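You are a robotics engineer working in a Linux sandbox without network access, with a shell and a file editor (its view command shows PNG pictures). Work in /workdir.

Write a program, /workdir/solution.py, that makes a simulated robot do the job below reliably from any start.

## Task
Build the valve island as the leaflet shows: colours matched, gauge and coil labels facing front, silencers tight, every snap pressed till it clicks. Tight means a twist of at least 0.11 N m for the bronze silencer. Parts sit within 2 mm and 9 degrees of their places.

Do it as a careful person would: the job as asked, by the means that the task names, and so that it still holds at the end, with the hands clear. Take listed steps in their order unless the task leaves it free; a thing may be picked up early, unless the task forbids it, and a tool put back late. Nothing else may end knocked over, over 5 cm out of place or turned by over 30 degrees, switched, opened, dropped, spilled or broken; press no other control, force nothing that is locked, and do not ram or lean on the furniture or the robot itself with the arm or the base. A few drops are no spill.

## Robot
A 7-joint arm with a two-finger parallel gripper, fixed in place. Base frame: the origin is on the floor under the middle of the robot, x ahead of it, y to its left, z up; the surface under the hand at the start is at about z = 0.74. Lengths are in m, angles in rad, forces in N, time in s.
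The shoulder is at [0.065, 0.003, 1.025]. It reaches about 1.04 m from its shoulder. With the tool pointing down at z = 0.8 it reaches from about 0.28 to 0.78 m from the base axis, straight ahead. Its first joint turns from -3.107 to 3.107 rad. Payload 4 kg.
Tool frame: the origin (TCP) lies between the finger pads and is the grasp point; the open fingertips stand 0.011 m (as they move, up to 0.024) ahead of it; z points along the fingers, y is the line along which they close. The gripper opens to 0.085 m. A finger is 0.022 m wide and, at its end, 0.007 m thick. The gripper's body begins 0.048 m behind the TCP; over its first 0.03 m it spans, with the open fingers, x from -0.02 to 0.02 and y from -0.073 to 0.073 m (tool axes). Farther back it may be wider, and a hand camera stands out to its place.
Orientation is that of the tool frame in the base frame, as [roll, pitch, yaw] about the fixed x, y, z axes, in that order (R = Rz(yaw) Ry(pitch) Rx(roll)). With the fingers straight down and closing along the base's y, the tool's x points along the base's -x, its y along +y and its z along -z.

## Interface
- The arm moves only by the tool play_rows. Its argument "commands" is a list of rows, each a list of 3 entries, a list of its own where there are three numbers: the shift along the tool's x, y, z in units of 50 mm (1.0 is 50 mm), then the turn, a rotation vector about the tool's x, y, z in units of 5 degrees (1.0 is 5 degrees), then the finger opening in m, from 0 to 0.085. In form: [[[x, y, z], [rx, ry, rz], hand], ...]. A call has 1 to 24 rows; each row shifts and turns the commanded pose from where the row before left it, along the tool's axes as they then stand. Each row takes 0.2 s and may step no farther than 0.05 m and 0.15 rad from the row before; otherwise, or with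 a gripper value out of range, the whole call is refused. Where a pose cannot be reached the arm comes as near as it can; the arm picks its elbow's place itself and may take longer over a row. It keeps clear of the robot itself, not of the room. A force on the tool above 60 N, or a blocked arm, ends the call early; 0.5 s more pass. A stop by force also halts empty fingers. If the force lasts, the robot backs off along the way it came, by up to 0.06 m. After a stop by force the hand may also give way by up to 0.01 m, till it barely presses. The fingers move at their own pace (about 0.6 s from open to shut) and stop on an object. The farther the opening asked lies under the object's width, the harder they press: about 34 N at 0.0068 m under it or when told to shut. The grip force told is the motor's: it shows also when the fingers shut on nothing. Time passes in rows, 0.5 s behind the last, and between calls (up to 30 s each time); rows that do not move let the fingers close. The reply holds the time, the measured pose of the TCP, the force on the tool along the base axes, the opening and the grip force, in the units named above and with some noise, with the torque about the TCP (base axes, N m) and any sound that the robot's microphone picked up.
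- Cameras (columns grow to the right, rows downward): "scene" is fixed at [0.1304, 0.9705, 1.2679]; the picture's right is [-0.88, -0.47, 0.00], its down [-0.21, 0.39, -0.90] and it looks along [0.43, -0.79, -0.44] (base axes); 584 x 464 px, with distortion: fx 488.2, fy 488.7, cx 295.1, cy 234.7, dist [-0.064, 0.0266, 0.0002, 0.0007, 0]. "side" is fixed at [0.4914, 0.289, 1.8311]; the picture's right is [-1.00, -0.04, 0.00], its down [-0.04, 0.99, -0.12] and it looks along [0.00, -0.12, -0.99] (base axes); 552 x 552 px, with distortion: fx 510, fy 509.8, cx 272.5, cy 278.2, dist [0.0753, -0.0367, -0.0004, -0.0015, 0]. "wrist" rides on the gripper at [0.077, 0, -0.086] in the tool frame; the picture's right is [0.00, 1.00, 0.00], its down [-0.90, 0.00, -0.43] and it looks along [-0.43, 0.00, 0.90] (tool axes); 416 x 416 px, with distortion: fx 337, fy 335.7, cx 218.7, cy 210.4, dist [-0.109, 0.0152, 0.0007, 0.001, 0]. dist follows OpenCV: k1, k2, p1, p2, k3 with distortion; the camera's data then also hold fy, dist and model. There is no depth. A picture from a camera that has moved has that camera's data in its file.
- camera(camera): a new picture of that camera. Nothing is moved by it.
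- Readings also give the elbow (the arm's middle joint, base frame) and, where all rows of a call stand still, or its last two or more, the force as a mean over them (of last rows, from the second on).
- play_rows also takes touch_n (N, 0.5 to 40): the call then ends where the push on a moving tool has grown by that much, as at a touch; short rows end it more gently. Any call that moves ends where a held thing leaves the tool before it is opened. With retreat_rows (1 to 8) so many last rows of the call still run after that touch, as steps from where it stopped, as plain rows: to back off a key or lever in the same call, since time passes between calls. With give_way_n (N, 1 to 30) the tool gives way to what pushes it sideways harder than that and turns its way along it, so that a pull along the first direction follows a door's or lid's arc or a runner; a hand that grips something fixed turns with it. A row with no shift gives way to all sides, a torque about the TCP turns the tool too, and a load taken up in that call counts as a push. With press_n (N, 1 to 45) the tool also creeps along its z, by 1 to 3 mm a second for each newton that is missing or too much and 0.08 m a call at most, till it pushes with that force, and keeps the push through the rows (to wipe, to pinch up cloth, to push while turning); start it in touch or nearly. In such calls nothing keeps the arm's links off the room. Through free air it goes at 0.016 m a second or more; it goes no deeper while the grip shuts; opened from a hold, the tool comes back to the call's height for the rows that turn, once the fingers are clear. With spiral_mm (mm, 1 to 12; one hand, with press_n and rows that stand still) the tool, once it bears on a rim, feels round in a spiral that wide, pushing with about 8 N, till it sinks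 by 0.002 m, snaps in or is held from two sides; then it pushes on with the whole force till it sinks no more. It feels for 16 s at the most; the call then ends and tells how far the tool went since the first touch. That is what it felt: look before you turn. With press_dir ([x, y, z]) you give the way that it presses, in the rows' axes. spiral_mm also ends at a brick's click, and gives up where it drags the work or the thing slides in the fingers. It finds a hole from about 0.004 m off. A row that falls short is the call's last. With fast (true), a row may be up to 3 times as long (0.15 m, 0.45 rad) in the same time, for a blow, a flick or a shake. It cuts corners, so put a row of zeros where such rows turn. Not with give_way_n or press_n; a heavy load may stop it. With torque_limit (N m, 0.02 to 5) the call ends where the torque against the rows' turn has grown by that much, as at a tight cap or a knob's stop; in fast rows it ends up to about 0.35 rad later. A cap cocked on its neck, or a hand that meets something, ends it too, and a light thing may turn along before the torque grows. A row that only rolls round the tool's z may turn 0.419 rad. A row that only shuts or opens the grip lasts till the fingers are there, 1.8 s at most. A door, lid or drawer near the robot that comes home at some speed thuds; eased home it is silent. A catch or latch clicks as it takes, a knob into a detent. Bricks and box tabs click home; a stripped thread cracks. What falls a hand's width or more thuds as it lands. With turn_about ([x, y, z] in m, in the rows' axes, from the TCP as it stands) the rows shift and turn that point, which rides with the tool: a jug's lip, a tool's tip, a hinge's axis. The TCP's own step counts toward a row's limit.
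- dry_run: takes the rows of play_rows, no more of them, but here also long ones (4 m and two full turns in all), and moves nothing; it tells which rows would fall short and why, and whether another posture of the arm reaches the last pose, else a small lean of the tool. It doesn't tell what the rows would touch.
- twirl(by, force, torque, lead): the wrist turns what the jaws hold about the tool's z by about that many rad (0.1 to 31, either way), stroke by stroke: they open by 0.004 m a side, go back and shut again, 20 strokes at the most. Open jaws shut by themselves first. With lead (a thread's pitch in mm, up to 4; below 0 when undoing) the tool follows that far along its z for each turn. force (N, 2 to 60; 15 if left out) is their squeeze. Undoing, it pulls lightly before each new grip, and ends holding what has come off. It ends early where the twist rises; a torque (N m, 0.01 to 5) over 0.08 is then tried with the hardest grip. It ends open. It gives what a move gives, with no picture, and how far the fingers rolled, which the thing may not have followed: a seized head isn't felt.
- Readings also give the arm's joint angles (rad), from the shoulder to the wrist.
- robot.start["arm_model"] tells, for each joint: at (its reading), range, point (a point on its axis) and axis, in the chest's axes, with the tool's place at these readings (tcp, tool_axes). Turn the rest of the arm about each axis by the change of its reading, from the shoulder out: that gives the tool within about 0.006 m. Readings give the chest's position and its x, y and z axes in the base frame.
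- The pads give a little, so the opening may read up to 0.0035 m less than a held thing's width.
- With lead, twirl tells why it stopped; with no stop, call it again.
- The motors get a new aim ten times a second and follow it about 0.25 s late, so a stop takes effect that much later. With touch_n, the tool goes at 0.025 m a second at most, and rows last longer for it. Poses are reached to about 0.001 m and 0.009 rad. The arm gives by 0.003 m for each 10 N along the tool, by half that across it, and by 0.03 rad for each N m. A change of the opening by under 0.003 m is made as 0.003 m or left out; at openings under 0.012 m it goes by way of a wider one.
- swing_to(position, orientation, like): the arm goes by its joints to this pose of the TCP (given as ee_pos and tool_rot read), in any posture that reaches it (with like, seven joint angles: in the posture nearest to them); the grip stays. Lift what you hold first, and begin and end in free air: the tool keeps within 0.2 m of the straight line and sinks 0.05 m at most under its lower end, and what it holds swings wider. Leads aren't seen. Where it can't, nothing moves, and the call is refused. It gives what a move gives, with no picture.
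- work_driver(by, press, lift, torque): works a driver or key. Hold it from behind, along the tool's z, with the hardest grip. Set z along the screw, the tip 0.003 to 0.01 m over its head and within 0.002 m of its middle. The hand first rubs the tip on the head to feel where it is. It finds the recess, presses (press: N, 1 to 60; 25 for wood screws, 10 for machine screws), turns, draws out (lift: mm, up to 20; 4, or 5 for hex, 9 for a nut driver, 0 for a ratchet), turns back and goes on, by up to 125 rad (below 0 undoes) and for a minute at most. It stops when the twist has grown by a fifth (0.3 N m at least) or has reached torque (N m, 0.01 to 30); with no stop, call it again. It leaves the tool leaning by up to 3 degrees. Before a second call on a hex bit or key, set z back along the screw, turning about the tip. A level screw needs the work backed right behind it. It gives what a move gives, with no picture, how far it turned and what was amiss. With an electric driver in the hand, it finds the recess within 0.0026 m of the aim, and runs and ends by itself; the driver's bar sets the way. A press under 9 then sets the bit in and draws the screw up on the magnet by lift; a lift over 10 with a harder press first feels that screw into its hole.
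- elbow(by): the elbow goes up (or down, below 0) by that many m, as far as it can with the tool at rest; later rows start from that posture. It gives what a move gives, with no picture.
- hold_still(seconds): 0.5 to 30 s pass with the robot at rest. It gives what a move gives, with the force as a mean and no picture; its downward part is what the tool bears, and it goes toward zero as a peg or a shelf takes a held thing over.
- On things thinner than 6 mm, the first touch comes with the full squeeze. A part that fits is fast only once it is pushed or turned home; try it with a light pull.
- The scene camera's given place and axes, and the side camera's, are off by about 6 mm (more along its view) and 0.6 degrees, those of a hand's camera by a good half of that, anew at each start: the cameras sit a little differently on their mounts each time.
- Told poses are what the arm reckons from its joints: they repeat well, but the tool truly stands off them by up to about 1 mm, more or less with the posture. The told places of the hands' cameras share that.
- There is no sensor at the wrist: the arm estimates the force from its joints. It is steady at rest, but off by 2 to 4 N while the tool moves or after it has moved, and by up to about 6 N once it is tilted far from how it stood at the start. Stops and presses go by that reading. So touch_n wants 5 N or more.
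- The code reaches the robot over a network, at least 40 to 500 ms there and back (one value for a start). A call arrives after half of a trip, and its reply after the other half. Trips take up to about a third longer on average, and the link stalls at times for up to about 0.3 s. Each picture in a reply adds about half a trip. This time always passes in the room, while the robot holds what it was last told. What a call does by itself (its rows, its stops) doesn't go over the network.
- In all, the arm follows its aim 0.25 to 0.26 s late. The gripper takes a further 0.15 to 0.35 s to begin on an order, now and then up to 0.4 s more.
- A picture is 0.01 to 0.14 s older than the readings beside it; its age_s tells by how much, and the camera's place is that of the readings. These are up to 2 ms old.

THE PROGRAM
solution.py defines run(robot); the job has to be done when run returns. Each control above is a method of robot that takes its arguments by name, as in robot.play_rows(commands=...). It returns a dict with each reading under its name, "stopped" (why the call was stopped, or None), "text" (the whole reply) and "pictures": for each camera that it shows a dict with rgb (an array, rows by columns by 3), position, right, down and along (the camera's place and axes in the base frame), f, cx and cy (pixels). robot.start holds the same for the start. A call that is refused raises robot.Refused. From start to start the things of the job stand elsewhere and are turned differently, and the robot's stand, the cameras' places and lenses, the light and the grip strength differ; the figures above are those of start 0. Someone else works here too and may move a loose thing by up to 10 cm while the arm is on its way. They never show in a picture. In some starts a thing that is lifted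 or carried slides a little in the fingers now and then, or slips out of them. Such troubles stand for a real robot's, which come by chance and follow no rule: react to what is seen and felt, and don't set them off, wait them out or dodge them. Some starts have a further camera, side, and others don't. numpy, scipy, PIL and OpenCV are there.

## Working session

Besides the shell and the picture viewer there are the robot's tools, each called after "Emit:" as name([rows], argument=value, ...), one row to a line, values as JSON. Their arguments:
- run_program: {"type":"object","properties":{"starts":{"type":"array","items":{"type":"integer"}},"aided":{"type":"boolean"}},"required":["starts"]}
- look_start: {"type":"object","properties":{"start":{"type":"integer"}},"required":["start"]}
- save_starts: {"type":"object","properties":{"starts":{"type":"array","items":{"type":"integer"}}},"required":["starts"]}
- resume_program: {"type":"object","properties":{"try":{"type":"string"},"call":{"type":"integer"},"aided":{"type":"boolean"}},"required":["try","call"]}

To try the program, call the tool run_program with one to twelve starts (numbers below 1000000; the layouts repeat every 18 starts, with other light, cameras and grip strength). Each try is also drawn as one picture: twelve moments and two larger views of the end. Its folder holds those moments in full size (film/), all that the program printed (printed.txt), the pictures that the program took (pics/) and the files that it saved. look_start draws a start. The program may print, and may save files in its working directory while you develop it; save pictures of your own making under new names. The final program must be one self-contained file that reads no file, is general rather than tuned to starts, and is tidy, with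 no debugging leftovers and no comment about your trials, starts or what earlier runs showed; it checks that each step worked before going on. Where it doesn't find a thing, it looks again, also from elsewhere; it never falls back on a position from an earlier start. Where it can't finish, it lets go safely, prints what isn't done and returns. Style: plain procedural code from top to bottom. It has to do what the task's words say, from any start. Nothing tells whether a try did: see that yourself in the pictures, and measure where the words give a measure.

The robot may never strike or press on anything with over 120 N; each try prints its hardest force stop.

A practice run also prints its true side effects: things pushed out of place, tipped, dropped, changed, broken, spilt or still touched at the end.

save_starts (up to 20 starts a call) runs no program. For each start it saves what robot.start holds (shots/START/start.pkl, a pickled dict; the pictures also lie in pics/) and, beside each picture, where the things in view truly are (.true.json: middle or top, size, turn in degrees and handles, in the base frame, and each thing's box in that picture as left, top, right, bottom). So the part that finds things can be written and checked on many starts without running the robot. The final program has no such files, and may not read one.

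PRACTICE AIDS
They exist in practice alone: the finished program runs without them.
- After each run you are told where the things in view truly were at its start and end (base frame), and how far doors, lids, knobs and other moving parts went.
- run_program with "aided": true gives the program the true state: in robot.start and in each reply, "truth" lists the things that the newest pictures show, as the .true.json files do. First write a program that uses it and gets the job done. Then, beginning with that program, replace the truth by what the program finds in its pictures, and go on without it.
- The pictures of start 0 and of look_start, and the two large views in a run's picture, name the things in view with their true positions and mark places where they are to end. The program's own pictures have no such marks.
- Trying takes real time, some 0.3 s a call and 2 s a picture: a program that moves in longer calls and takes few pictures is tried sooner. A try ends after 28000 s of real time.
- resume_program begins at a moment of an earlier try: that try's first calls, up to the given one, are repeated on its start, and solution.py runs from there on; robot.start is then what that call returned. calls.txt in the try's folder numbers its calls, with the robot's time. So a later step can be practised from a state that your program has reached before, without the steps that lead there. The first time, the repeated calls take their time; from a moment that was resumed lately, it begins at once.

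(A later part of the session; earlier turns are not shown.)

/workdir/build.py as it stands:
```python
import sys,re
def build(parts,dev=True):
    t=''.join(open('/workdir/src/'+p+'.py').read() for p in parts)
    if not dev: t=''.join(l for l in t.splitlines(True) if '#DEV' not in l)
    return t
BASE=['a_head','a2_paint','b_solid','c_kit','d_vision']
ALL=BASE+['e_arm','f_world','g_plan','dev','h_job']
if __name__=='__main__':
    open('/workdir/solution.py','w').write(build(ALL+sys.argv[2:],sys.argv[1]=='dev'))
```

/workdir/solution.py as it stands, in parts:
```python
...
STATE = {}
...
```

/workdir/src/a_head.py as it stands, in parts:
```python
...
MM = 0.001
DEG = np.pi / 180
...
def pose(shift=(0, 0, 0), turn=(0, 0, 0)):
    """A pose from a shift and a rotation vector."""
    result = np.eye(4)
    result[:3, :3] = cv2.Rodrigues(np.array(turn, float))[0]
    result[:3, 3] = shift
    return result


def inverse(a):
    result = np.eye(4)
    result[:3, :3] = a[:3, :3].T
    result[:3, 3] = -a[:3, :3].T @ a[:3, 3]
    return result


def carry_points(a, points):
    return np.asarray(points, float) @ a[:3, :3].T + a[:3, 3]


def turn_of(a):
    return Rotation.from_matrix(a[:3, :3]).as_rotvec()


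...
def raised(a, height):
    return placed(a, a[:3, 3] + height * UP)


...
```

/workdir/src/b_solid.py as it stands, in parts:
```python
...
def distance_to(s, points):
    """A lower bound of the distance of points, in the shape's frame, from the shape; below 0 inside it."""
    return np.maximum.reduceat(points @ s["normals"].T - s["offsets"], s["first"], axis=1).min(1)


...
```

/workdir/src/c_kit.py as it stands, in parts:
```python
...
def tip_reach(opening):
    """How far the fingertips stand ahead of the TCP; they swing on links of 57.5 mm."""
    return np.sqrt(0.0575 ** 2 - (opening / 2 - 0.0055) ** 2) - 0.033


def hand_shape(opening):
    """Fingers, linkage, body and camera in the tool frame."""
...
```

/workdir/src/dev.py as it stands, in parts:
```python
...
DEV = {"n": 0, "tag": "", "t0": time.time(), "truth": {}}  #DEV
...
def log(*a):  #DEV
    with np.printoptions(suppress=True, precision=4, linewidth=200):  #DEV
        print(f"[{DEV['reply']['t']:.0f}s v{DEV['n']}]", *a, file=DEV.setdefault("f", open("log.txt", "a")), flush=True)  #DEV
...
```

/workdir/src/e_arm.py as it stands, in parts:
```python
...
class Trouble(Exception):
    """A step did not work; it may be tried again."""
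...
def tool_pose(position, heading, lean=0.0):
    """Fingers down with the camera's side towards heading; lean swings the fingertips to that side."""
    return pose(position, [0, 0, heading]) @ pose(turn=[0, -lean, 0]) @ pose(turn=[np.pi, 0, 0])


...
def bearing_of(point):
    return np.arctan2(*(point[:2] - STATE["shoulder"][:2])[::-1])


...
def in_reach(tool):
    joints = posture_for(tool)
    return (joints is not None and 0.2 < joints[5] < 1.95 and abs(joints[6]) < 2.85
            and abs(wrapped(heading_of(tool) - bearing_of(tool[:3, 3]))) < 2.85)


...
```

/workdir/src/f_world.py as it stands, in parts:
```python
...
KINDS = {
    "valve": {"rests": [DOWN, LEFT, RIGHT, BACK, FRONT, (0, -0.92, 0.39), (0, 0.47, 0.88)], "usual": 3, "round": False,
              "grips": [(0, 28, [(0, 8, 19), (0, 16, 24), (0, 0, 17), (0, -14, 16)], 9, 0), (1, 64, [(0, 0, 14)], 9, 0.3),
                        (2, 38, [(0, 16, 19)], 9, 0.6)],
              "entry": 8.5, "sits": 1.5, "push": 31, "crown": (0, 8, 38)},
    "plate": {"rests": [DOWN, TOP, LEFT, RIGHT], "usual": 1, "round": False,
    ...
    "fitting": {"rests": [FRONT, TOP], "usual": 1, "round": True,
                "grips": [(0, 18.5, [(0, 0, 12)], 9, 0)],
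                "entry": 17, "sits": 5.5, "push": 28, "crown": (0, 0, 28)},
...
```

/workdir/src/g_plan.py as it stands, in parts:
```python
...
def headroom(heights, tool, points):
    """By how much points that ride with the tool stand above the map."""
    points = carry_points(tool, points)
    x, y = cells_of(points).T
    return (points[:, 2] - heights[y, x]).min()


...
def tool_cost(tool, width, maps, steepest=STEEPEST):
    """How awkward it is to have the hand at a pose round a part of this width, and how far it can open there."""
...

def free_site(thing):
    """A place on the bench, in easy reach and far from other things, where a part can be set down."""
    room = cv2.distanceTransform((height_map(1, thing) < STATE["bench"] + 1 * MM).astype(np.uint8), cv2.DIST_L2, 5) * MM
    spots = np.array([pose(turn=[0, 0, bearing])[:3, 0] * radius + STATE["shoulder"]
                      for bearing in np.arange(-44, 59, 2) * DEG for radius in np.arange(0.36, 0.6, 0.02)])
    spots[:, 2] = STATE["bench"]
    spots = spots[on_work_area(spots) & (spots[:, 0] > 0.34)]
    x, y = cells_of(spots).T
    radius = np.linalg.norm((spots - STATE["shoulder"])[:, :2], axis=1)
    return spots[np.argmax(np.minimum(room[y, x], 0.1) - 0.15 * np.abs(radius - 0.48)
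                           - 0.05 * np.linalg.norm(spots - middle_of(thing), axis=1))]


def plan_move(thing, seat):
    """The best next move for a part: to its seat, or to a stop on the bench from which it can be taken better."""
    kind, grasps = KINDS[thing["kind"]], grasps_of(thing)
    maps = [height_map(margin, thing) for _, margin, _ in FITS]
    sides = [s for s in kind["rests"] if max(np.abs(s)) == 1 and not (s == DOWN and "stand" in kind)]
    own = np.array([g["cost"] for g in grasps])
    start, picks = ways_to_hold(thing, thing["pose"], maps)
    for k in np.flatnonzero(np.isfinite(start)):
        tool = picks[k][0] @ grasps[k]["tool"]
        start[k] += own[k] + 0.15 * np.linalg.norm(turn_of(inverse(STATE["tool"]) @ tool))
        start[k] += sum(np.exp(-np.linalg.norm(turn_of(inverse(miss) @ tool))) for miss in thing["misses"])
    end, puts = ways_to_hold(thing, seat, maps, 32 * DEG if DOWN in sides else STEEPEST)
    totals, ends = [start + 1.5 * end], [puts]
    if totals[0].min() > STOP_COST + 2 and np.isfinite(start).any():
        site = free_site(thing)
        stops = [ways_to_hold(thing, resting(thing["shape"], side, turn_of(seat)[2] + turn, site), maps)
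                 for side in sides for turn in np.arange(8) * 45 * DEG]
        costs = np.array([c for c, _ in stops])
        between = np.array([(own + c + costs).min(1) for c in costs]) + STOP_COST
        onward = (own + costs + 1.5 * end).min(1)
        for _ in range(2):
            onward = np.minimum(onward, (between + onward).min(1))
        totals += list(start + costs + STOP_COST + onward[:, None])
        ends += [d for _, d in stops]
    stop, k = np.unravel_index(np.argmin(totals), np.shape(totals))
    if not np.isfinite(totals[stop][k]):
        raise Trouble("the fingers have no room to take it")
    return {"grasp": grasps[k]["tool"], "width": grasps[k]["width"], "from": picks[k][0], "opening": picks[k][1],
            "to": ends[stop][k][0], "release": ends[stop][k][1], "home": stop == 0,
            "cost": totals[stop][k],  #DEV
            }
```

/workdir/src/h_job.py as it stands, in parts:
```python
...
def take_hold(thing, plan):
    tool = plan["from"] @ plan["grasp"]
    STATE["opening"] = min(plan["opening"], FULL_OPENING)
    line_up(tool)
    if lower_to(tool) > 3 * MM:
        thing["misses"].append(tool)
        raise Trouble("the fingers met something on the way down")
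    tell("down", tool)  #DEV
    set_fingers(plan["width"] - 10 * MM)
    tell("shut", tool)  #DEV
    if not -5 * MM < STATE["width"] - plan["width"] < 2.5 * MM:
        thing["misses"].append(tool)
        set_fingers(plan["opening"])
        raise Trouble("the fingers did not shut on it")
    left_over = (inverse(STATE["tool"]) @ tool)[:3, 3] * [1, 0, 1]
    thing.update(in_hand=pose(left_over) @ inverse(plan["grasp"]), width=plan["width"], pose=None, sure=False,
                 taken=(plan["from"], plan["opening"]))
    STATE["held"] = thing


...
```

```bash
cd /workdir && python - <<'E'
p='src/g_plan.py'; s=open(p).read()
s=s.replace('''def plan_move(thing, seat):''','''def plan_rough_move(thing, maps):
    """Where no proper grasp has room: a pinch across the part's middle that takes it to a free site as it lies."""
    points = carry_points(thing["pose"], thing["shape"]["skin"])
    narrowest = min(grip[1] for grip in KINDS[thing["kind"]]["grips"]) * MM
    middle, site, best = np.average(points, 0, thing["shape"]["skin_area"]), free_site(thing), (np.inf, None)
    away = pose(site * [1, 1, 0], [0, 0, bearing_of(site) - bearing_of(middle)]) @ pose(-middle * [1, 1, 0])
    away = raised(away, STATE["bench"] - points[:, 2].min())
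    for heading, lean, aside, depth in product(np.arange(-180, 180, 10) * DEG, np.arange(-3, 5) * 15 * DEG, (0, 5, -5), (7, 4, 1)):
        tool = tool_pose(middle, heading, lean) @ pose([aside * MM, 0, depth * MM - tip_reach(narrowest)])
        local = carry_points(inverse(tool), points)
        between = local[(np.abs(local[:, 0]) < 11 * MM) & (local[:, 2] < tip_reach(narrowest)), 1]
        tool, width = tool @ pose([0, (between.min() + between.max()) / 2, 0]), np.ptp(between)
        cost, opening = tool_cost(tool, width, maps)
        cost += 40 * width + 0.1 * abs(aside) + (7 - depth) ** 2 / 20 + 0.15 * np.linalg.norm(turn_of(inverse(STATE["tool"]) @ tool))
        if (cost + missed(thing, tool) < best[0] and width < 0.072 and in_reach(away @ tool)
                and headroom(maps[-1], tool, hand_shape(narrowest)["points"]) > 1 * MM
                and distance_to(thing["shape"], carry_points(inverse(thing["pose"]) @ tool, hand_shape(opening)["points"])).min() > 0):
            best = (cost + missed(thing, tool), {
                "grasp": inverse(thing["pose"]) @ tool, "width": narrowest, "widest": opening, "from": thing["pose"],
                "opening": opening, "to": away @ thing["pose"], "release": opening, "home": False})
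            best[1]["cost"] = cost + 100  #DEV
    if best[1] is None:
        raise Trouble("the fingers have no room to take it")
    return best[1]


def plan_move(thing, seat):''')
s=s.replace('''        start[k] += sum(np.exp(-np.linalg.norm(turn_of(inverse(miss) @ tool))) for miss in thing["misses"])
''','''        start[k] += missed(thing, tool)
''')
s=s.replace('''def free_site(thing):''','''def missed(thing, tool):
    """The cost of taking a part in a way that has failed before."""
    return sum(np.exp(-np.linalg.norm(turn_of(inverse(miss) @ tool))) for miss in thing["misses"])


def free_site(thing):''')
s=s.replace('''    if not np.isfinite(totals[stop][k]):
        raise Trouble("the fingers have no room to take it")
    return {"grasp": grasps[k]["tool"], "width": grasps[k]["width"], "from": picks[k][0], "opening": picks[k][1],
            "to":''','''    if not np.isfinite(totals[stop][k]):
        return plan_rough_move(thing, maps)
    return {"grasp": grasps[k]["tool"], "width": grasps[k]["width"], "widest": grasps[k]["width"] + 2.5 * MM,
            "from": picks[k][0], "opening": picks[k][1], "to":''')
open(p,'w').write(s)
p='src/h_job.py'; s=open(p).read()
s=s.replace('if not -5 * MM < STATE["width"] - plan["width"] < 2.5 * MM:','if not plan["width"] - 5 * MM < STATE["width"] < plan["widest"]:')
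open(p,'w').write(s)
p='src/f_world.py'; s=open(p).read()
s=s.replace('[(0, 18.5, [(0, 0, 12)], 9, 0)]','[(0, 18.5, [(0, 0, 12), (0, 0, 18), (0, 0, 6)], 9, 0)]')
open(p,'w').write(s)
E
(TH=3 python t_plan.py 6 1 8 > /tmp/p1.txt 2>&1 & TH=3 python t_plan.py 15 10 12 > /tmp/p2.txt 2>&1; wait); cat /tmp/p1.txt /tmp/p2.txt | cut -c1-190
```

```text
== 6
3.3s  plan red valve [0.6452 0.4875 0.7541] cost 12.1 w64 tip [-9.  0. 16.] h94 l15 o76 -> (array([0.4 , 0.18, 0.75]), array([1., 0., 0.])) h-45 l15 o76
2.5s  plan red valve [0.4253 0.1627 0.7541] cost 7.4 w64 tip [-1.  0. 11.] h135 l60 o76 -> home h-90 l-30 o76
2.5s  plan green valve [ 0.637  -0.084   0.7541] cost 11.4 w38 tip [-9. 16. 19.] h54 l0 o50 -> (array([ 0.46, -0.27,  0.75]), array([1., 0., 0.])) h-45 l-0 o50
2.4s  plan green valve [ 0.4381 -0.2955  0.7541] cost 6.8 w64 tip [-1.  0. 11.] h45 l60 o76 -> home h-90 l-30 o76
4.8s  plan fitting [0.5233 0.0303 0.7495] cost 101.9 w18 tip [-1. -7.  8.] h-0 l0 o56 -> (array([ 0.52, -0.14,  0.75]), array([-0.,  1., -0.])) h-21 l0 o56
14.2s  plan fitting [ 0.5199 -0.1455  0.7493] cost 8.1 w18 tip [ 0.  0. 12.] h38 l30 o30 -> home h-75 l-60 o30
== 1
13.9s  plan fitting [ 0.5898 -0.0799  0.7494] cost 7.9 w18 tip [ 0.  0. 12.] h-38 l-30 o30 -> home h60 l60 o30
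== 8
13.8s  plan fitting [0.7513 0.224  0.7494] cost 12.2 w18 tip [ 0.  3. 13.] h-28 l15 o30 -> (array([0.44, 0.29, 0.75]), array([ 0., -1.,  0.])) h90 l15 o30
14.1s  plan fitting [0.4381 0.2956 0.7494] cost 6.8 w18 tip [ 0.  0. 12.] h90 l-45 o30 -> home h60 l45 o30
== 15
2.5s  plan green valve [ 0.6733 -0.1603  0.7544] cost 11.1 w64 tip [-5.  0. 11.] h134 l-30 o76 -> (array([ 0.42, -0.32,  0.74]), array([0., 0., 1.])) h45 l60 o76
3.1s  plan fitting [ 0.8558 -0.1968  0.7498] cost 103.0 w18 tip [-2. -1. 16.] h30 l30 o39 -> (array([ 0.49, -0.2 ,  0.75]), array([-0.,  1.,  0.])) h20 l30 o39
13.8s  plan fitting [ 0.4953 -0.1984  0.7496] cost 8.0 w18 tip [ 0.  0. 12.] h45 l-30 o30 -> home h45 l60 o30
== 10
2.3s  plan yellow valve [0.6181 0.4216 0.7538] cost 10.2 w64 tip [-5.  0. 11.] h-58 l-30 o76 -> (array([0.35, 0.46, 0.74]), array([0., 0., 1.])) h-0 l60 o76
13.9s  plan fitting [0.6787 0.2217 0.7492] cost 7.3 w18 tip [ 0.  0. 12.] h89 l45 o28 -> home h-45 l-45 o30
== 12
2.3s  plan red valve [0.7262 0.5158 0.7546] cost 13.4 w64 tip [-5.  0. 17.] h37 l30 o76 -> (array([0.38, 0.36, 0.75]), array([1., 0., 0.])) h135 l30 o76
2.3s  plan red valve [0.3556 0.3782 0.7546] cost 7.3 w64 tip [-1.  0. 11.] h-45 l60 o76 -> home h-90 l-30 o76
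2.3s  plan blue valve [ 0.6986 -0.1361  0.7546] cost 11.5 w64 tip [-9.  0. 14.] h26 l-0 o76 -> (array([ 0.51, -0.15,  0.75]), array([1., 0., 0.])) h-90 l0 o76
2.4s  plan blue valve [ 0.5051 -0.1798  0.7546] cost 7.2 w64 tip [-1.  0. 11.] h90 l60 o76 -> home h-90 l-30 o76
13.7s  plan fitting [0.7632 0.0965 0.75  ] cost 8.1 w18 tip [ 0.  0. 12.] h58 l30 o30 -> home h-75 l-60 o30
```

```bash
cd /workdir && sed -i 's/\[(0, 18.5, \[(0, 0, 12), (0, 0, 18), (0, 0, 6)\], 9, 0)\]/[(0, 18.5, [(0, 0, 12)], 9, 0)]/' src/f_world.py && python build.py dev && python -m pyflakes solution.py 2>&1 | head
```

```text
python3.13: No module named pyflakes
```

Emit:
run_program(starts=[24,33,19,30], aided=true)

```text
start 24: the program ran to its end; ended at 1364 s after 607 calls; force stops 0; side effects: none; picture: runs/012_start24/film.png
truly, at the start (base frame, m): black solenoid coil middle [0.4, 0.46, 0.754], turned -81.0 degrees; black solenoid coil middle [0.406, 0.323, 0.754], turned -87.0 degrees; black solenoid coil middle [0.48, -0.061, 0.754], turned -65.0 degrees; black solenoid coil middle [0.53, -0.206, 0.754], turned -94.0 degrees; red clamp valve middle [0.644, 0.487, 0.754], turned -88.0 degrees; red coil cap middle [0.717, 0.228, 0.747], turned -49.0 degrees; yellow clamp valve middle [0.604, 0.391, 0.769], turned -75.0 degrees; yellow coil cap middle [0.487, 0.26, 0.747], turned -123.0 degrees; green clamp valve middle [0.636, -0.084, 0.754], turned 142.0 degrees; green coil cap middle [0.72, -0.187, 0.747], turned 165.0 degrees; blue clamp valve middle [0.631, -0.16, 0.769], turned -102.0 degrees; blue coil cap middle [0.418, 0.051, 0.747], turned 101.0 degrees; black blanking plate middle [0.698, 0.07, 0.748], turned -87.0 degrees; bronze silencer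 middle [0.715, 0.38, 0.78], turned -90.0 degrees; bronze silencer middle [0.715, 0.32, 0.78], turned -90.0 degrees; pressure gauge middle [0.715, -0.08, 0.781], turned -90.0 degrees
truly, at the end (base frame, m): black solenoid coil middle [0.566, 0.15, 0.808], turned -90.0 degrees; black solenoid coil middle [0.566, 0.242, 0.808], turned -90.0 degrees; black solenoid coil middle [0.566, 0.196, 0.808], turned -90.0 degrees; black solenoid coil middle [0.566, 0.058, 0.808], turned -90.0 degrees; red clamp valve middle [0.585, 0.242, 0.8], turned -90.0 degrees; red coil cap middle [0.571, 0.242, 0.829], turned -33.0 degrees; yellow clamp valve middle [0.585, 0.196, 0.8], turned -90.0 degrees; yellow coil cap middle [0.571, 0.196, 0.829], turned -158.0 degrees; green clamp valve middle [0.585, 0.15, 0.8], turned -90.0 degrees; green coil cap middle [0.571, 0.15, 0.829], turned -164.0 degrees; blue clamp valve middle [0.585, 0.058, 0.8], turned -90.0 degrees; blue coil cap middle [0.571, 0.058, 0.829], turned 88.0 degrees; black blanking plate middle [0.585, 0.104, 0.779], turned -90.0 degrees; bronze silencer middle [0.563, 0.296, 0.787], turned -48.0 degrees; bronze silencer middle [0.609, 0.296, 0.787], turned -101.0 degrees; pressure gauge middle [0.607, 0.004, 0.787], turned -89.0 degrees
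The valve island is built.

start 33: the program ran to its end; ended at 2182 s after 1087 calls; force stops 0; side effects: none; picture: runs/012_start33/film.png
truly, at the start (base frame, m): black solenoid coil middle [0.481, 0.277, 0.754], turned 51.0 degrees; black solenoid coil middle [0.435, 0.191, 0.754], turned -58.0 degrees; black solenoid coil middle [0.538, -0.049, 0.754], turned -60.0 degrees; black solenoid coil middle [0.45, -0.189, 0.754], turned -122.0 degrees; red clamp valve middle [0.74, 0.358, 0.769], turned -98.0 degrees; red coil cap middle [0.525, -0.294, 0.747], turned -29.0 degrees; yellow clamp valve middle [0.671, 0.286, 0.769], turned -99.0 degrees; yellow coil cap middle [0.526, 0.226, 0.747], turned -162.0 degrees; green clamp valve middle [0.674, -0.162, 0.754], turned -49.0 degrees; green coil cap middle [0.554, -0.103, 0.747], turned 85.0 degrees; blue clamp valve middle [0.666, -0.285, 0.769], turned -103.0 degrees; blue coil cap middle [0.378, 0.049, 0.747], turned 133.0 degrees; black blanking plate middle [0.62, -0.412, 0.748], turned -119.0 degrees; bronze silencer middle [0.765, 0.28, 0.78], turned -90.0 degrees; bronze silencer middle [0.765, 0.22, 0.78], turned -90.0 degrees; pressure gauge middle [0.765, -0.18, 0.781], turned -90.0 degrees
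truly, at the end (base frame, m): black solenoid coil middle [0.604, 0.067, 0.784], turned -99.0 degrees; black solenoid coil middle [0.616, 0.142, 0.808], turned -90.0 degrees; black solenoid coil middle [0.616, 0.096, 0.808], turned -91.0 degrees; black solenoid coil middle [0.616, -0.042, 0.808], turned -90.0 degrees; red clamp valve middle [0.635, 0.142, 0.8], turned -90.0 degrees; red coil cap middle [0.621, 0.142, 0.829], turned 5.0 degrees; yellow clamp valve middle [0.635, 0.096, 0.8], turned -90.0 degrees; yellow coil cap middle [0.624, 0.097, 0.832], turned 174.0 degrees; green clamp valve middle [0.628, 0.028, 0.802], turned -90.0 degrees; green coil cap middle [0.658, 0.071, 0.778], turned -49.0 degrees; blue clamp valve middle [0.635, -0.042, 0.8], turned -90.0 degrees; blue coil cap middle [0.621, -0.042, 0.829], turned 118.0 degrees; black blanking plate middle [0.635, 0.004, 0.779], turned -90.0 degrees; bronze silencer middle [0.613, 0.196, 0.787], turned -116.0 degrees; bronze silencer middle [0.659, 0.196, 0.787], turned -89.0 degrees; pressure gauge middle [0.657, -0.096, 0.787], turned -90.0 degrees
Not done: coil on the green valve (it was not found); yellow cap (it was not found); green cap (it was not found)

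start 19: the program ran to its end; ended at 1107 s after 487 calls; force stops 0; side effects: none; picture: runs/012_start19/film.png
truly, at the start (base frame, m): black solenoid coil middle [0.472, 0.323, 0.754], turned -122.0 degrees; black solenoid coil middle [0.53, 0.312, 0.754], turned -126.0 degrees; black solenoid coil middle [0.479, -0.025, 0.754], turned -71.0 degrees; black solenoid coil middle [0.516, -0.115, 0.754], turned -98.0 degrees; red clamp valve middle [0.714, 0.491, 0.769], turned -93.0 degrees; red coil cap middle [0.515, 0.217, 0.747], turned 133.0 degrees; yellow clamp valve middle [0.653, 0.401, 0.769], turned -111.0 degrees; yellow coil cap middle [0.724, 0.1, 0.747], turned 52.0 degrees; green clamp valve middle [0.673, -0.097, 0.769], turned -96.0 degrees; green coil cap middle [0.734, 0.144, 0.747], turned 16.0 degrees; blue clamp valve middle [0.633, -0.187, 0.769], turned -81.0 degrees; blue coil cap middle [0.485, 0.537, 0.747], turned -82.0 degrees; black blanking plate middle [0.637, -0.255, 0.748], turned -5.0 degrees; bronze silencer middle [0.765, 0.38, 0.78], turned -90.0 degrees; bronze silencer middle [0.765, 0.32, 0.78], turned -90.0 degrees; pressure gauge middle [0.765, -0.08, 0.781], turned -90.0 degrees
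truly, at the end (base frame, m): black solenoid coil middle [0.616, 0.196, 0.808], turned -90.0 degrees; black solenoid coil middle [0.616, 0.242, 0.808], turned -90.0 degrees; black solenoid coil middle [0.479, -0.025, 0.754], turned -71.0 degrees; black solenoid coil middle [0.516, -0.115, 0.754], turned -98.0 degrees; red clamp valve middle [0.635, 0.242, 0.8], turned -90.0 degrees; red coil cap middle [0.621, 0.242, 0.829], turned 133.0 degrees; yellow clamp valve middle [0.635, 0.196, 0.8], turned -90.0 degrees; yellow coil cap middle [0.621, 0.196, 0.829], turned 51.0 degrees; green clamp valve middle [0.635, 0.15, 0.8], turned -90.0 degrees; green coil cap middle [0.621, 0.15, 0.829], turned 16.0 degrees; blue clamp valve middle [0.635, 0.058, 0.8], turned -90.0 degrees; blue coil cap middle [0.621, 0.058, 0.829], turned -125.0 degrees; black blanking plate middle [0.635, 0.104, 0.779], turned -90.0 degrees; bronze silencer middle [0.613, 0.296, 0.787], turned -120.0 degrees; bronze silencer middle [0.659, 0.296, 0.787], turned -75.0 degrees; pressure gauge middle [0.657, 0.004, 0.787], turned -90.0 degrees
Not done: coil on the green valve (the fingers have no room to take it); coil on the blue valve (the fingers have no room to take it)

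start 30: the program ran to its end; ended at 1543 s after 729 calls; force stops 0; side effects: none; picture: runs/012_start30/film.png
truly, at the start (base frame, m): black solenoid coil middle [0.476, 0.412, 0.754], turned -81.0 degrees; black solenoid coil middle [0.533, 0.442, 0.754], turned -75.0 degrees; black solenoid coil middle [0.442, -0.011, 0.754], turned -60.0 degrees; black solenoid coil middle [0.581, -0.081, 0.754], turned -64.0 degrees; red clamp valve middle [0.724, 0.516, 0.754], turned -145.0 degrees; red coil cap middle [0.485, 0.094, 0.747], turned -31.0 degrees; yellow clamp valve middle [0.646, 0.432, 0.769], turned -85.0 degrees; yellow coil cap middle [0.623, 0.486, 0.747], turned -53.0 degrees; green clamp valve middle [0.675, -0.041, 0.769], turned -90.0 degrees; green coil cap middle [0.45, 0.251, 0.747], turned -154.0 degrees; blue clamp valve middle [0.698, -0.136, 0.754], turned -156.0 degrees; blue coil cap middle [0.516, 0.247, 0.747], turned 54.0 degrees; black blanking plate middle [0.411, 0.177, 0.748], turned 141.0 degrees; bronze silencer middle [0.765, 0.43, 0.78], turned -90.0 degrees; bronze silencer middle [0.765, 0.37, 0.78], turned -90.0 degrees; pressure gauge middle [0.765, -0.03, 0.781], turned -90.0 degrees
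truly, at the end (base frame, m): black solenoid coil middle [0.616, 0.246, 0.808], turned -93.0 degrees; black solenoid coil middle [0.616, 0.292, 0.808], turned -90.0 degrees; black solenoid coil middle [0.616, 0.199, 0.808], turned -90.0 degrees; black solenoid coil middle [0.616, 0.108, 0.808], turned -90.0 degrees; red clamp valve middle [0.635, 0.292, 0.8], turned -90.0 degrees; red coil cap middle [0.621, 0.292, 0.829], turned -14.0 degrees; yellow clamp valve middle [0.635, 0.246, 0.8], turned -90.0 degrees; yellow coil cap middle [0.621, 0.246, 0.829], turned -70.0 degrees; green clamp valve middle [0.635, 0.2, 0.8], turned -90.0 degrees; green coil cap middle [0.621, 0.2, 0.829], turned -168.0 degrees; blue clamp valve middle [0.635, 0.108, 0.8], turned -90.0 degrees; blue coil cap middle [0.621, 0.108, 0.829], turned 36.0 degrees; black blanking plate middle [0.635, 0.154, 0.779], turned -90.0 degrees; bronze silencer middle [0.613, 0.346, 0.787], turned -115.0 degrees; bronze silencer middle [0.659, 0.346, 0.787], turned -79.0 degrees; pressure gauge middle [0.657, 0.054, 0.787], turned -90.0 degrees
Not done: push-in fitting (it was not found)
```

```bash
cd /workdir; cat > lg.sh <<'E'
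#!/bin/bash
# lg.sh run [pattern]
grep -v "eased\|  down\| shut\|before\| aim\|changed by as much" /workdir/runs/$1/log.txt | cut -c1-${W:-190}
E
chmod +x lg.sh; ./lg.sh 012_start33 | grep -v "found.*v11\]\|v11\]   found" | head -150
```

```text
[62s v11] cal 5 [-0.0001 -0.003   0.0061 -0.0031 -0.      0.0028] [0.6354 0.0502 0.7403] [ -0.0001  -0.0002 -89.9751] 0.19136040394855058
[62s v11] == blanking plate
[62s v11]   plan blanking plate [ 0.6211 -0.4115  0.7488] cost 2.0 w64 tip [1. 0. 7.] h-118 l-15 o76 -> home h90 l-15 o76
[82s v12]   label [np.float32(0.32550403), np.float32(0.7431416)]
[82s v12]   plan blanking plate [ 0.6207 -0.4115  0.7488] cost 0.2 w28 tip [ 0. -0.  3.] h-29 l-0 o40 -> home h0 l0 o40
[82s v12]   detour
[88s v13]   label [np.float32(0.7612213), np.float32(0.38530698)]
[88s v13]   plan blanking plate [ 0.6209 -0.4114  0.7488] cost 0.0 w28 tip [ 0. -0.  3.] h-29 l0 o40 -> home h0 l0 o40
[103s v14]   grip 0.99 [-0.2  0.2  0.1] [ 0.   0.3 -0.1] w 0.028 [0.99 0.9  0.87 0.87 0.87 0.28]
[109s v14]     touch [ 0.1 -0.4  1. ] F [-0.  0.  0.] w 28.0 25.8  stop
[111s v14]     bears [ 0.1 -0.4  0.9] F [-3.  0.  8.] w 28.0 25.7  
[113s v14]    . snap  w 0.028 [0.6348, 0.0043, 0.7971]
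[113s v14]     press 20.150000000000002 [-0.3 -0.5 -0.1] F [-7. -1. 19.] w 28.0 25.9  
[122s v15]   check e/c/s 1.00 0.85 1.00 [-0.1 -0.1 -0.5] [ 0.  -0.5 -0.2]
[122s v15] == red valve
[122s v15]   plan red valve [0.7406 0.3588 0.7698] cost 0.6 w28 tip [ 0. 10. 10.] h-8 l15 o40 -> home h0 l15 o40
[127s v16]   plan red valve [0.7399 0.3587 0.7698] cost 0.6 w28 tip [ 0. 10. 10.] h-8 l15 o40 -> home h0 l15 o40
[142s v17]   grip 1.01 [-0.6  0.2 -0.1] [0.  0.3 0.2] w 0.028 [1.01 0.92 0.89 0.89 0.89 0.89]
[152s v17]     touch [-0.1 -0.2  9.6] F [-2.  2. -1.] w 28.0 29.1  stop
[154s v17]     bears [-0.3 -0.1  4. ] F [-5.  1.  6.] w 28.0 28.6  
[156s v17]     press 20.150000000000002 [0.3 0.  2.7] F [-10.  -0.  18.] w 28.0 28.7  
[158s v17]    . snap  w 0.028 [0.6403, 0.1424, 0.8049]
[158s v17]     press 31 [0.  0.2 1.7] F [-16.  -2.  30.] w 28.0 28.9  
[166s v18]   check e/c/s 0.91 0.74 1.00 [-0.5  0.3 -0.6] [ 0.2 -0.7  0.1]
[166s v18] == yellow valve
[166s v18]   plan yellow valve [0.6715 0.287  0.7698] cost 1.4 w64 tip [0. 0. 8.] h81 l0 o76 -> home h90 l-0 o76
[174s v19]   plan yellow valve [0.6713 0.2868 0.7698] cost 1.2 w64 tip [0. 0. 8.] h81 l-0 o76 -> home h90 l-0 o76
[188s v20]   grip 0.73 [-0.4  0.4  0. ] [ 0.2  0.2 -0. ] w 0.0641 [0.73 0.64 0.61 0.61 0.61 0.16]
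[200s v20]     touch [0.4 0.1 1.5] F [-0.  1.  1.] w 64.1 26.7  stop
[201s v20]     bears [0.4 0.1 1.4] F [-2.  1.  6.] w 64.1 26.8  
[203s v20]     press 20.150000000000002 [0.4 0.2 1.2] F [-6. -0. 18.] w 64.1 27.3  
[205s v20]    . snap  w 0.0641 [0.6352, 0.0963, 0.7956]
[205s v20]     press 31 [-0.  -0.1  0.2] F [-10.  -1.  30.] w 64.1 27.5  
[214s v21]   check e/c/s 0.92 0.84 1.00 [0.3 0.1 0. ] [-0.4  0.  -0.3]
[214s v21] == green valve
[214s v21]   plan green valve [ 0.6736 -0.1619  0.7542] cost 11.4 w64 tip [-5.  0. 11.] h134 l-30 o76 -> (array([ 0.42, -0.32,  0.74]), array([0., 0., 1.])) h45 l60 o76
[222s v22]   plan green valve [ 0.6742 -0.1604  0.7542] cost 11.2 w64 tip [-5.  0. 11.] h134 l-30 o76 -> (array([ 0.42, -0.32,  0.74]), array([0., 0., 1.])) h45 l60 o76
[241s v23]   grip 0.84 [-0.2  0.4  0.2] [ 0.2  0.  -0. ] w 0.0641 [0.84 0.78 0.76 0.75 0.76 0.75]
[251s v23]     set down [ 0.8 -0.7 -0. ] F [-1. -1.  5.] w 64.1 28.1  
[255s v23]   plan green valve [ 0.4166 -0.321   0.7698] cost 1.6 w64 tip [0. 0. 8.] h45 l-0 o76 -> home h90 l-0 o76
[262s v24]   plan green valve [ 0.4177 -0.3214  0.7698] cost 1.4 w64 tip [0. 0. 8.] h45 l-0 o76 -> home h90 l-0 o76
[277s v25]   grip 0.7 [-0.2  0.4 -0. ] [ 0.3  0.7 -0.3] w 0.0641 [0.7  0.62 0.59 0.58 0.59 0.23]
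[288s v25]     touch [ 0.1 -0.4  1.5] F [0. 1. 0.] w 64.1 27.2  stop
[290s v25]     bears [ 0.2 -0.4  1.4] F [-2.  0.  6.] w 64.1 27.4  
[292s v25]     press 20.150000000000002 [ 0.2 -0.3  1.2] F [-7. -0. 19.] w 64.1 26.9  
[294s v25]    . snap  w 0.0641 [0.6355, 0.0497, 0.7951]
[294s v25]     press 31 [ 0.1 -0.2 -1.3] F [-11.  -2.  30.] w 64.1 28.0  
[303s v26]   check e/c/s 0.83 0.84 1.00 [ 0.3  0.  -0.2] [-0.1  0.3  0.2]
[303s v26] == blue valve
[303s v26]   plan blue valve [ 0.6668 -0.2853  0.7698] cost 0.9 w28 tip [ 0. 16. 18.] h-14 l0 o40 -> home h0 l0 o40
[308s v27]   plan blue valve [ 0.6666 -0.2849  0.7698] cost 0.6 w28 tip [ 0. 16. 18.] h-14 l0 o40 -> home h0 l0 o40
[322s v28]   grip 0.88 [-0.2  0.2  0. ] [-0.2  0.9  0.1] w 0.028 [0.88 0.79 0.76 0.75 0.76 0.39]
[333s v28]     touch [ 0.1 -0.4  1.4] F [-0.  0.  0.] w 28.0 29.3  stop
[335s v28]     bears [ 0.6 -0.4  1.2] F [-2.  0.  6.] w 28.0 29.0  
[337s v28]     press 20.150000000000002 [ 0.7 -0.1  0.8] F [-6.  0. 20.] w 28.0 29.4  
[339s v28]     press 31 [ 0.7 -0.2  0.5] F [-11.   0.  29.] w 28.0 29.3  
[347s v29]   check e/c/s 0.77 0.90 1.00 [-0.5  0.1  1.1] [ 0.1 -0.8 -0. ]
[358s v29]     fingertips 20 [1.4 0.  1.1] F [-6.  0. 20.] w 0.0 20.0  
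[360s v29]     fingertips 32 [1.2 0.  0.7] F [-11.   1.  32.] w 0.0 20.0  
[362s v29]     fingertips 44 [1.1 0.  0.6] F [-16.   1.  44.] w 0.0 19.5  
[363s v29] TROUBLE blue valve it did not go fast
[367s v29] == blue valve
[367s v29]   plan blue valve [ 0.6354 -0.0418  0.8013] cost 0.6 w28 tip [ 0. 16. 18.] h0 l0 o40 -> home h0 l0 o40
[370s v30]   plan blue valve [ 0.6355 -0.0417  0.8013] cost 0.6 w28 tip [ 0. 16. 18.] h0 l0 o40 -> home h0 l0 o40
[378s v30]     pull [-0.2  0.  10.5] F [ 1.  0. -2.] w 28.0 28.8  
[383s v31]   grip 0.92 [-0.   0.3  0.2] [ 0.1  0.9 -0.1] w 0.028 [0.92 0.81 0.78 0.29 0.79 0.38]
[389s v31]     touch [ 0.1 -0.5  1.5] F [-0.  0.  2.] w 28.0 29.6  stop
[391s v31]     bears [ 0.3 -0.5  1.4] F [-1.  0.  6.] w 28.0 28.9  
[393s v31]     press 20.150000000000002 [ 0.7 -0.2  0.9] F [-4. -0. 19.] w 28.0 29.3  
[395s v31]     press 31 [ 0.7 -0.2  0.8] F [-9.  0. 29.] w 28.0 28.8  
[404s v32]   check e/c/s 0.83 0.93 1.00 [-0.7 -0.   1.4] [-0.3 -0.7  0.1]
[414s v32]     fingertips 20 [2.1 0.1 1.1] F [-5.  1. 21.] w 0.0 19.9  
[416s v32]    . snap  w 0.0 [0.6443, -0.0417, 0.8325]
[416s v32]     fingertips 32 [ 0.8  0.1 -0. ] F [-11.   2.  31.] w 0.0 19.4  
[422s v33]   check e/c/s 0.81 0.86 1.00 [-0.1 -0.2  0.1] [ 0.1 -0.7  0.2]
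[422s v33] == coil on the red valve
[422s v33]   plan coil 2 [0.4365 0.1917 0.7543] cost 0.5 w24 tip [ 0. -0. 13.] h32 l-0 o36 -> home h0 l0 o36
[430s v34]   plan coil 2 [0.4359 0.1915 0.7543] cost 0.4 w24 tip [ 0. -0. 13.] h32 l-0 o36 -> home h0 l0 o36
[443s v35]   grip 0.77 [-0.2  0.2  0. ] [-0.  -0.5  0.1] w 0.0241 [0.77 0.65 0.66 0.2  0.68 0.19]
[453s v35]     touch [ 0.6 -0.1  0.1] F [-1.  0.  6.] w 24.1 28.1  
[455s v35]     bears [ 0.7 -0.1  0.1] F [-1.  0.  6.] w 24.1 28.5  
[464s v36]   check e/c/s 0.84 0.72 0.82 [-0.1  0.1 -0.7] [-0.1 -0.7  0.6]
[464s v36] == coil on the yellow valve
[464s v36]   plan coil 4 [ 0.5387 -0.0491  0.7543] cost 1.3 w24 tip [ 0. -0. 13.] h30 l-0 o36 -> home h0 l0 o33
[468s v37]   plan coil 4 [ 0.539  -0.049   0.7543] cost 1.2 w24 tip [ 0. -0. 13.] h30 l-0 o36 -> home h0 l0 o33
[482s v38]   grip 0.75 [-0.2  0.2  0.1] [-0.  -0.4  0.1] w 0.0241 [0.75 0.67 0.66 0.18 0.64 0.19]
[494s v38]     touch [ 0.3 -0.4 -0.1] F [-3.  2.  4.] w 24.1 28.2  
[495s v38]     bears [ 0.3 -0.4 -0.1] F [-2.  2.  7.] w 24.1 27.9  
[504s v39]   check e/c/s 0.74 0.70 0.80 [-0.  -0.5 -1. ] [-0.1 -0.8 -0.2]
[504s v39] == coil on the green valve
[504s v39]   plan coil 3 [0.4815 0.2778 0.7543] cost 1.7 w36 tip [ 0. -5. 18.] h51 l0 o48 -> home h-90 l0 o48
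[508s v40]   plan coil 3 [0.482  0.2776 0.7543] cost 1.6 w36 tip [ 0. -5. 18.] h51 l0 o48 -> home h-90 l0 o48
[524s v41]   grip 0.97 [-0.2  0.4 -0.2] [ 0.1 -0.2  0.1] w 0.0361 [0.97 0.93 0.91 0.9  0.91 0.23]
[534s v41]     touch [ 0.2 -0.3 34.2] F [0. 1. 1.] w 36.1 26.9  stop
[535s v41]     bears [ 0.  -0.4 28.8] F [ 0.  1. -1.] w 36.1 26.7  
[554s v41]     spiral [-1.1 -1.6  0.5] F [ 4. 11.  7.] w 36.1 27.2 {'the tool went since the first touch': [-0.0011, -0.0012, 0.0]} 
[556s v41]    . pop  w 0.0361 [0.6144, 0.0463, 0.8373]
[561s v42]   grip 1.05 [-0.2  0.   0. ] [ 0.1 -0.8 -0. ] w 0.0361 [1.05 0.95 0.92 0.92 0.91 0.29]
[571s v42]     touch [ 0.4 -0.3 20.6] F [-1.  1.  1.] w 36.1 26.6  stop
[573s v42]     bears [ 0.7 -0.3 20.5] F [-2.  1.  6.] w 36.1 26.8  
[585s v42]    .  stopped in row 6: it sank and bears again, or is held from two sides; the commanded pose is now the measured one w 0.0361 [0.6165, 0.0557, 0.8435]
[585s v42]     spiral [-0.4  5.9  8.4] F [ 0. -1.  1.] w 36.1 26.7 {'the tool went since the first touch': [-0.0013, 0.0064, -0.0121]} stop
[594s v43]   check e/c/s 0.16 0.09 0.94 [-0.7  0.   0.5] [-0.3 -0.4 -0.1]
[600s v44]   check e/c/s 0.06 -0.26 0.94 [-0.5  0.2  0.6] [-0.1 -0.4 -2.9]
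[606s v45]   check e/c/s 0.13 0.14 0.94 [0.9 0.2 0.3] [-0.6  0.7 -6.6]
[606s v45] TROUBLE coil on the green valve it does not stand on its seat
[608s v45] == coil on the blue valve
[608s v45]   plan coil 1 [ 0.4512 -0.1886  0.7543] cost 0.4 w24 tip [ 0. -0. 13.] h-32 l-0 o36 -> home h0 l0 o36
[612s v46]   plan coil 1 [ 0.4501 -0.1895  0.7543] cost 0.4 w24 tip [ 0. -0. 13.] h-32 l-0 o36 -> home h0 l0 o36
[627s v47]   grip 0.81 [-0.2  0.2  0.1] [ 0.  -0.5  0. ] w 0.0241 [0.81 0.72 0.72 0.25 0.7  0.19]
[639s v47]     touch [-0.2  0.   0. ] F [0. 1. 1.] w 24.1 27.7  stop
[641s v47]     bears [-0.2  0.   0. ] F [-0.  0.  6.] w 24.1 27.4  
[649s v48]   check e/c/s 0.86 0.81 0.85 [-0.3  0.3 -0.1] [-0.5 -0.1 -0.2]
[649s v48] == coil on the green valve
[741s v62] TROUBLE coil on the green valve it was not found
[745s v62] == coil on the green valve
[834s v76] TROUBLE coil on the green valve it was not found
[837s v76] == coil on the green valve
[929s v90] TROUBLE coil on the green valve it was not found
[931s v90] == red cap
[931s v90]   plan red cap [ 0.5261 -0.294   0.7464] cost 0.9 w17 tip [ 0. -0.  2.] h-27 l0 o29 -> home h15 l0 o26
[936s v91]   plan red cap [ 0.5257 -0.2942  0.7464] cost 0.8 w17 tip [ 0. -0.  2.] h-26 l0 o29 -> home h15 l0 o26
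[952s v92]   grip 0.8 [-0.1  0.1 -0.1] [ 0. -0.  0.] w 0.0168 [0.8  0.74 0.75 0.71 0.75 0.11]
[957s v92]     touch [0.4 0.3 1.7] F [-0.  2.  2.] w 16.8 24.5  stop
[959s v92]     bears [0.8 0.4 1.5] F [-2.  2.  7.] w 16.8 24.4  
[961s v92]    . snap  w 0.0168 [0.6217, 0.1423, 0.8486]
[961s v92]     press 12.35 [ 0.4 -0.   0.5] F [-3.  1. 12.] w 16.8 23.6  
[970s v93]   check e/c/s 0.73 1.01 1.00 [-0.1  0.1 -0.2] [ 0.3  0.4 -0.5]
[970s v93] == yellow cap
[970s v93]   plan yellow cap [0.526  0.2263 0.7464] cost 0.8 w17 tip [ 0. -0.  2.] h28 l-0 o29 -> home h15 l0 o26
[974s v94]   plan yellow cap [0.5265 0.2262 0.7464] cost 0.8 w17 tip [ 0. -0.  2.] h27 l-0 o29 -> home h15 l0 o26
[989s v95]   grip 0.49 [-3.8  0.2  4.9] [ 0.  -0.5  0. ] w 0.0168 [0.41 0.39 0.37 0.32 0.49 0.27]
[996s v95]     touch [ 0.1 -0.5  2. ] F [-1.  2.  2.] w 16.8 26.8  stop
[998s v95]     bears [0.2 0.  1.8] F [-2.  2.  8.] w 16.8 26.5  
[1000s v95]     press 12.35 [0.7 0.3 1.4] F [-1.  2. 12.] w 16.8 26.8  
[1002s v95]     press 19 [ 2.1  0.7 -3.7] F [-1.  1. 17.] w 16.8 26.9  
[1010s v96]   check e/c/s 0.39 0.74 1.00 [ 0.1 -0.1  1.1] [ 0.3 -0.3 -0.1]
[1017s v97]   check e/c/s 0.55 1.01 0.98 [ 1.3  1.1 -2.6] [-0.7  0.3  0.1]
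[1027s v97]     fingertips 20 [0.2 0.5 4.4] F [-6.  1. 19.] w 0.0 19.3  
[1029s v97]     fingertips 32 [0.1 0.6 4.1] F [-11.  -0.  33.] w 0.0 20.3  
[1031s v97]     fingertips 44 [-0.1  0.6  3.9] F [-14.  -1.  44.] w 0.0 19.5  
[1032s v97] TROUBLE yellow cap it did not go fast
[1036s v97] == green cap
[1036s v97]   plan green cap [ 0.554  -0.1026  0.7464] cost 0.8 w17 tip [ 0. -0.  2.] h-13 l-0 o29 -> home h0 l0 o26
[1040s v98]   plan green cap [ 0.5547 -0.1034  0.7464] cost 0.8 w17 tip [ 0. -0.  2.] h-14 l-0 o29 -> home h0 l0 o26
[1055s v99]   grip 0.8 [0.  0.2 0.2] [-0.  -0.1 -0. ] w 0.0168 [0.8  0.7  0.67 0.71 0.67 0.08]
[1060s v99]     touch [ 0.1  0.2 -2.8] F [0. 2. 0.] w 16.8 24.1  
[1062s v99]     bears [  0.5   0.1 -12.8] F [-0.  1.  4.] w 16.8 24.2  
[1064s v99]     press 12.35 [  0.6   0.2 -13. ] F [-3.  1. 12.] w 16.8 23.9  
[1066s v99]     press 19 [  0.6   0.3 -13.1] F [-5.  0. 18.] w 16.8 24.2  
```

```bash
cd /workdir && for r in 010_start2 012_start24 012_start19 012_start30; do echo $r; grep "press \|fingertips\|==\|snap" runs/$r/log.txt | grep -v "  \. " | cut -c1-100 | head -22; done
```

```text
010_start2
[56s v11] == blanking plate
[96s v13]     press 19.599999999999998 [ 0.3 -0.   3.9] F [-5. -1. 20.] w 28.0 36.1  
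[98s v13]     press 28 [-0.   0.1  2.7] F [-7. -2. 28.] w 28.0 36.5  
[105s v14] == red valve
[165s v18]     press 19.599999999999998 [-0.   0.2  1.3] F [-3. -3. 19.] w 28.0 39.0  
[167s v18]     press 28 [-0.5  0.3  0. ] F [-8. -5. 26.] w 28.0 38.7  
[174s v19] == yellow valve
[199s v21]     press 19.599999999999998 [0.4 0.7 1.4] F [ 1. -1. 18.] w 64.0 40.9  
[201s v21]     press 28 [0.4 0.7 1.2] F [-3. -2. 27.] w 64.0 40.3  
[219s v22]     fingertips 20 [ 0.9 -0.   1. ] F [-1. -2. 19.] w 0.0 32.5  
[221s v22]     fingertips 32 [0.7 0.1 0.7] F [-6. -3. 32.] w 0.0 33.0  
[222s v22]     fingertips 44 [-0.4  0.1 -0. ] F [-13.  -5.  45.] w 0.0 33.1  
[228s v23] == green valve
[303s v27]     press 19.599999999999998 [ 0.5 -0.1  1.1] F [-4. -2. 18.] w 64.0 40.3  
[305s v27]     press 28 [ 0.4 -0.3  0.3] F [-6. -2. 26.] w 64.0 39.8  
[312s v28] == blue valve
[337s v30]     press 19.599999999999998 [ 0.7 -0.1  1.1] F [ 0. -1. 19.] w 28.0 41.9  
[339s v30]     press 28 [ 0.4 -0.3 -0.1] F [-3. -2. 23.] w 28.0 42.1  
[346s v31] == coil on the red valve
[372s v33]     press 5.6 [ 0.1  0.  -0.2] F [ 4. -2.  6.] w 24.0 37.5  
[373s v33]     press 8 [-0.   0.1 -0.2] F [ 4. -2.  7.] w 24.0 37.1  
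[381s v34] == coil on the yellow valve
012_start24
[67s v11] == blanking plate
[122s v14]     press 20.150000000000002 [-0.2 -0.2 -0. ] F [-9. -3. 19.] w 28.0 39.9  
[131s v15] == red valve
[226s v19]     press 20.150000000000002 [0.2 0.6 1.9] F [-5. -5. 20.] w 64.0 41.4  
[228s v19]     press 31 [-0.2  0.5  0.9] F [-11.  -6.  31.] w 64.0 40.5  
[237s v20] == yellow valve
[278s v22]     press 20.150000000000002 [0.1 0.1 1.4] F [-7. -3. 20.] w 64.0 41.9  
[280s v22]     press 31 [ 0.  -0.1  0. ] F [-11.  -4.  31.] w 64.0 42.9  
[289s v23] == green valve
[377s v27]     press 20.150000000000002 [ 0.2 -0.   1.6] F [-5. -2. 19.] w 64.0 41.4  
[379s v27]     press 31 [-0.1 -0.1  0.5] F [-9. -4. 31.] w 64.0 41.4  
[388s v28] == blue valve
[421s v30]     press 20.150000000000002 [ 0.6 -0.   1.4] F [-4. -1. 19.] w 28.0 42.4  
[423s v30]     press 31 [-0.4 -0.4  0.7] F [-13.   0.  30.] w 28.0 42.5  
[432s v31] == coil on the red valve
[476s v34] == coil on the yellow valve
[514s v37] == coil on the green valve
[552s v40] == coil on the blue valve
[596s v43] == red cap
[627s v45]     press 12.35 [ 0.  -0.   0.4] F [-3. -3. 13.] w 16.8 37.8  
[636s v46] == yellow cap
[666s v48]     press 12.35 [ 0.3 -0.8 -2. ] F [-5. -3. 12.] w 16.8 34.1  
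012_start19
[71s v11] == blanking plate
[131s v14]     press 20.150000000000002 [-0.4 -0.2 -0.4] F [-9. -2. 19.] w 28.1 32.2  
[141s v15] == red valve
[178s v17]     press 20.150000000000002 [0.2 0.1 0.6] F [-6. -2. 19.] w 28.1 33.7  
[180s v17]     press 31 [ 1.   0.1 -4.4] F [-8. -2. 28.] w 28.1 33.6  
[197s v19] == yellow valve
[233s v21]     press 20.150000000000002 [0.6 0.5 1.3] F [-6. -1. 19.] w 63.9 36.9  
[235s v21]     press 31 [ 0.3  0.5 -2.9] F [-8. -3. 29.] w 63.9 36.7  
[244s v22] == green valve
[277s v24]     press 20.150000000000002 [0.4 0.2 1.2] F [-7. -2. 19.] w 63.9 34.0  
[279s v24]     press 31 [ 0.2 -0.2  0. ] F [-10.  -2.  28.] w 63.7 34.4  
[288s v25] == blue valve
[324s v27]     press 20.150000000000002 [ 0.6 -0.3  0.7] F [-4. -1. 19.] w 28.1 36.1  
[326s v27]     press 31 [ 0.5 -0.3  0.5] F [-8. -0. 29.] w 28.1 35.6  
[347s v28]     fingertips 20 [1.7 0.8 0.8] F [-3. -0. 20.] w 0.0 26.8  
[349s v28]     fingertips 32 [1.7 0.8 0.5] F [-8. -1. 32.] w 0.0 26.8  
[351s v28]     fingertips 44 [1.6 0.8 0.4] F [-14.  -2.  45.] w 0.0 26.6  
[358s v29] == coil on the red valve
[402s v32] == coil on the yellow valve
[444s v35] == coil on the green valve
[449s v35] == coil on the blue valve
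[452s v35] == coil on the green valve
012_start30
[65s v11] == blanking plate
[107s v13] == red valve
[191s v17]     press 20.150000000000002 [ 0.6 -0.4  2.3] F [-7. -4. 19.] w 64.0 35.7  
[193s v17]     press 31 [ 0.1 -0.7  1.3] F [-11.  -7.  30.] w 64.0 35.6  
[202s v18] == yellow valve
[242s v20]     press 20.150000000000002 [0.6 0.1 1. ] F [-7. -3. 19.] w 64.0 35.4  
[244s v20]     press 31 [ 0.5  0.  -1.9] F [-12.  -6.  30.] w 64.0 35.6  
[254s v21] == green valve
[289s v23]     press 20.150000000000002 [0.7 0.1 1.5] F [-5. -4. 20.] w 64.0 35.6  
[291s v23]     press 31 [ 0.5  0.3 -3.7] F [-11.  -5.  28.] w 64.0 36.3  
[300s v24] == blue valve
[391s v28]     press 20.150000000000002 [ 0.2 -0.1  1.9] F [-4. -2. 20.] w 64.0 35.2  
[393s v28]     press 31 [ 0.2 -0.4  0.7] F [-10.  -4.  31.] w 64.0 34.9  
[402s v29] == blanking plate
[427s v30] == blanking plate
[471s v33]     press 20.150000000000002 [ 0.1 -0.1  0.3] F [-9. -3. 19.] w 64.0 34.9  
[480s v34] == coil on the red valve
[525s v37] == coil on the yellow valve
[567s v40] == coil on the green valve
[610s v43] == coil on the blue valve
[650s v46] == red cap
[685s v48]     press 12.35 [ 0.5 -0.   0.8] F [-5. -2. 13.] w 16.8 35.7  
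```

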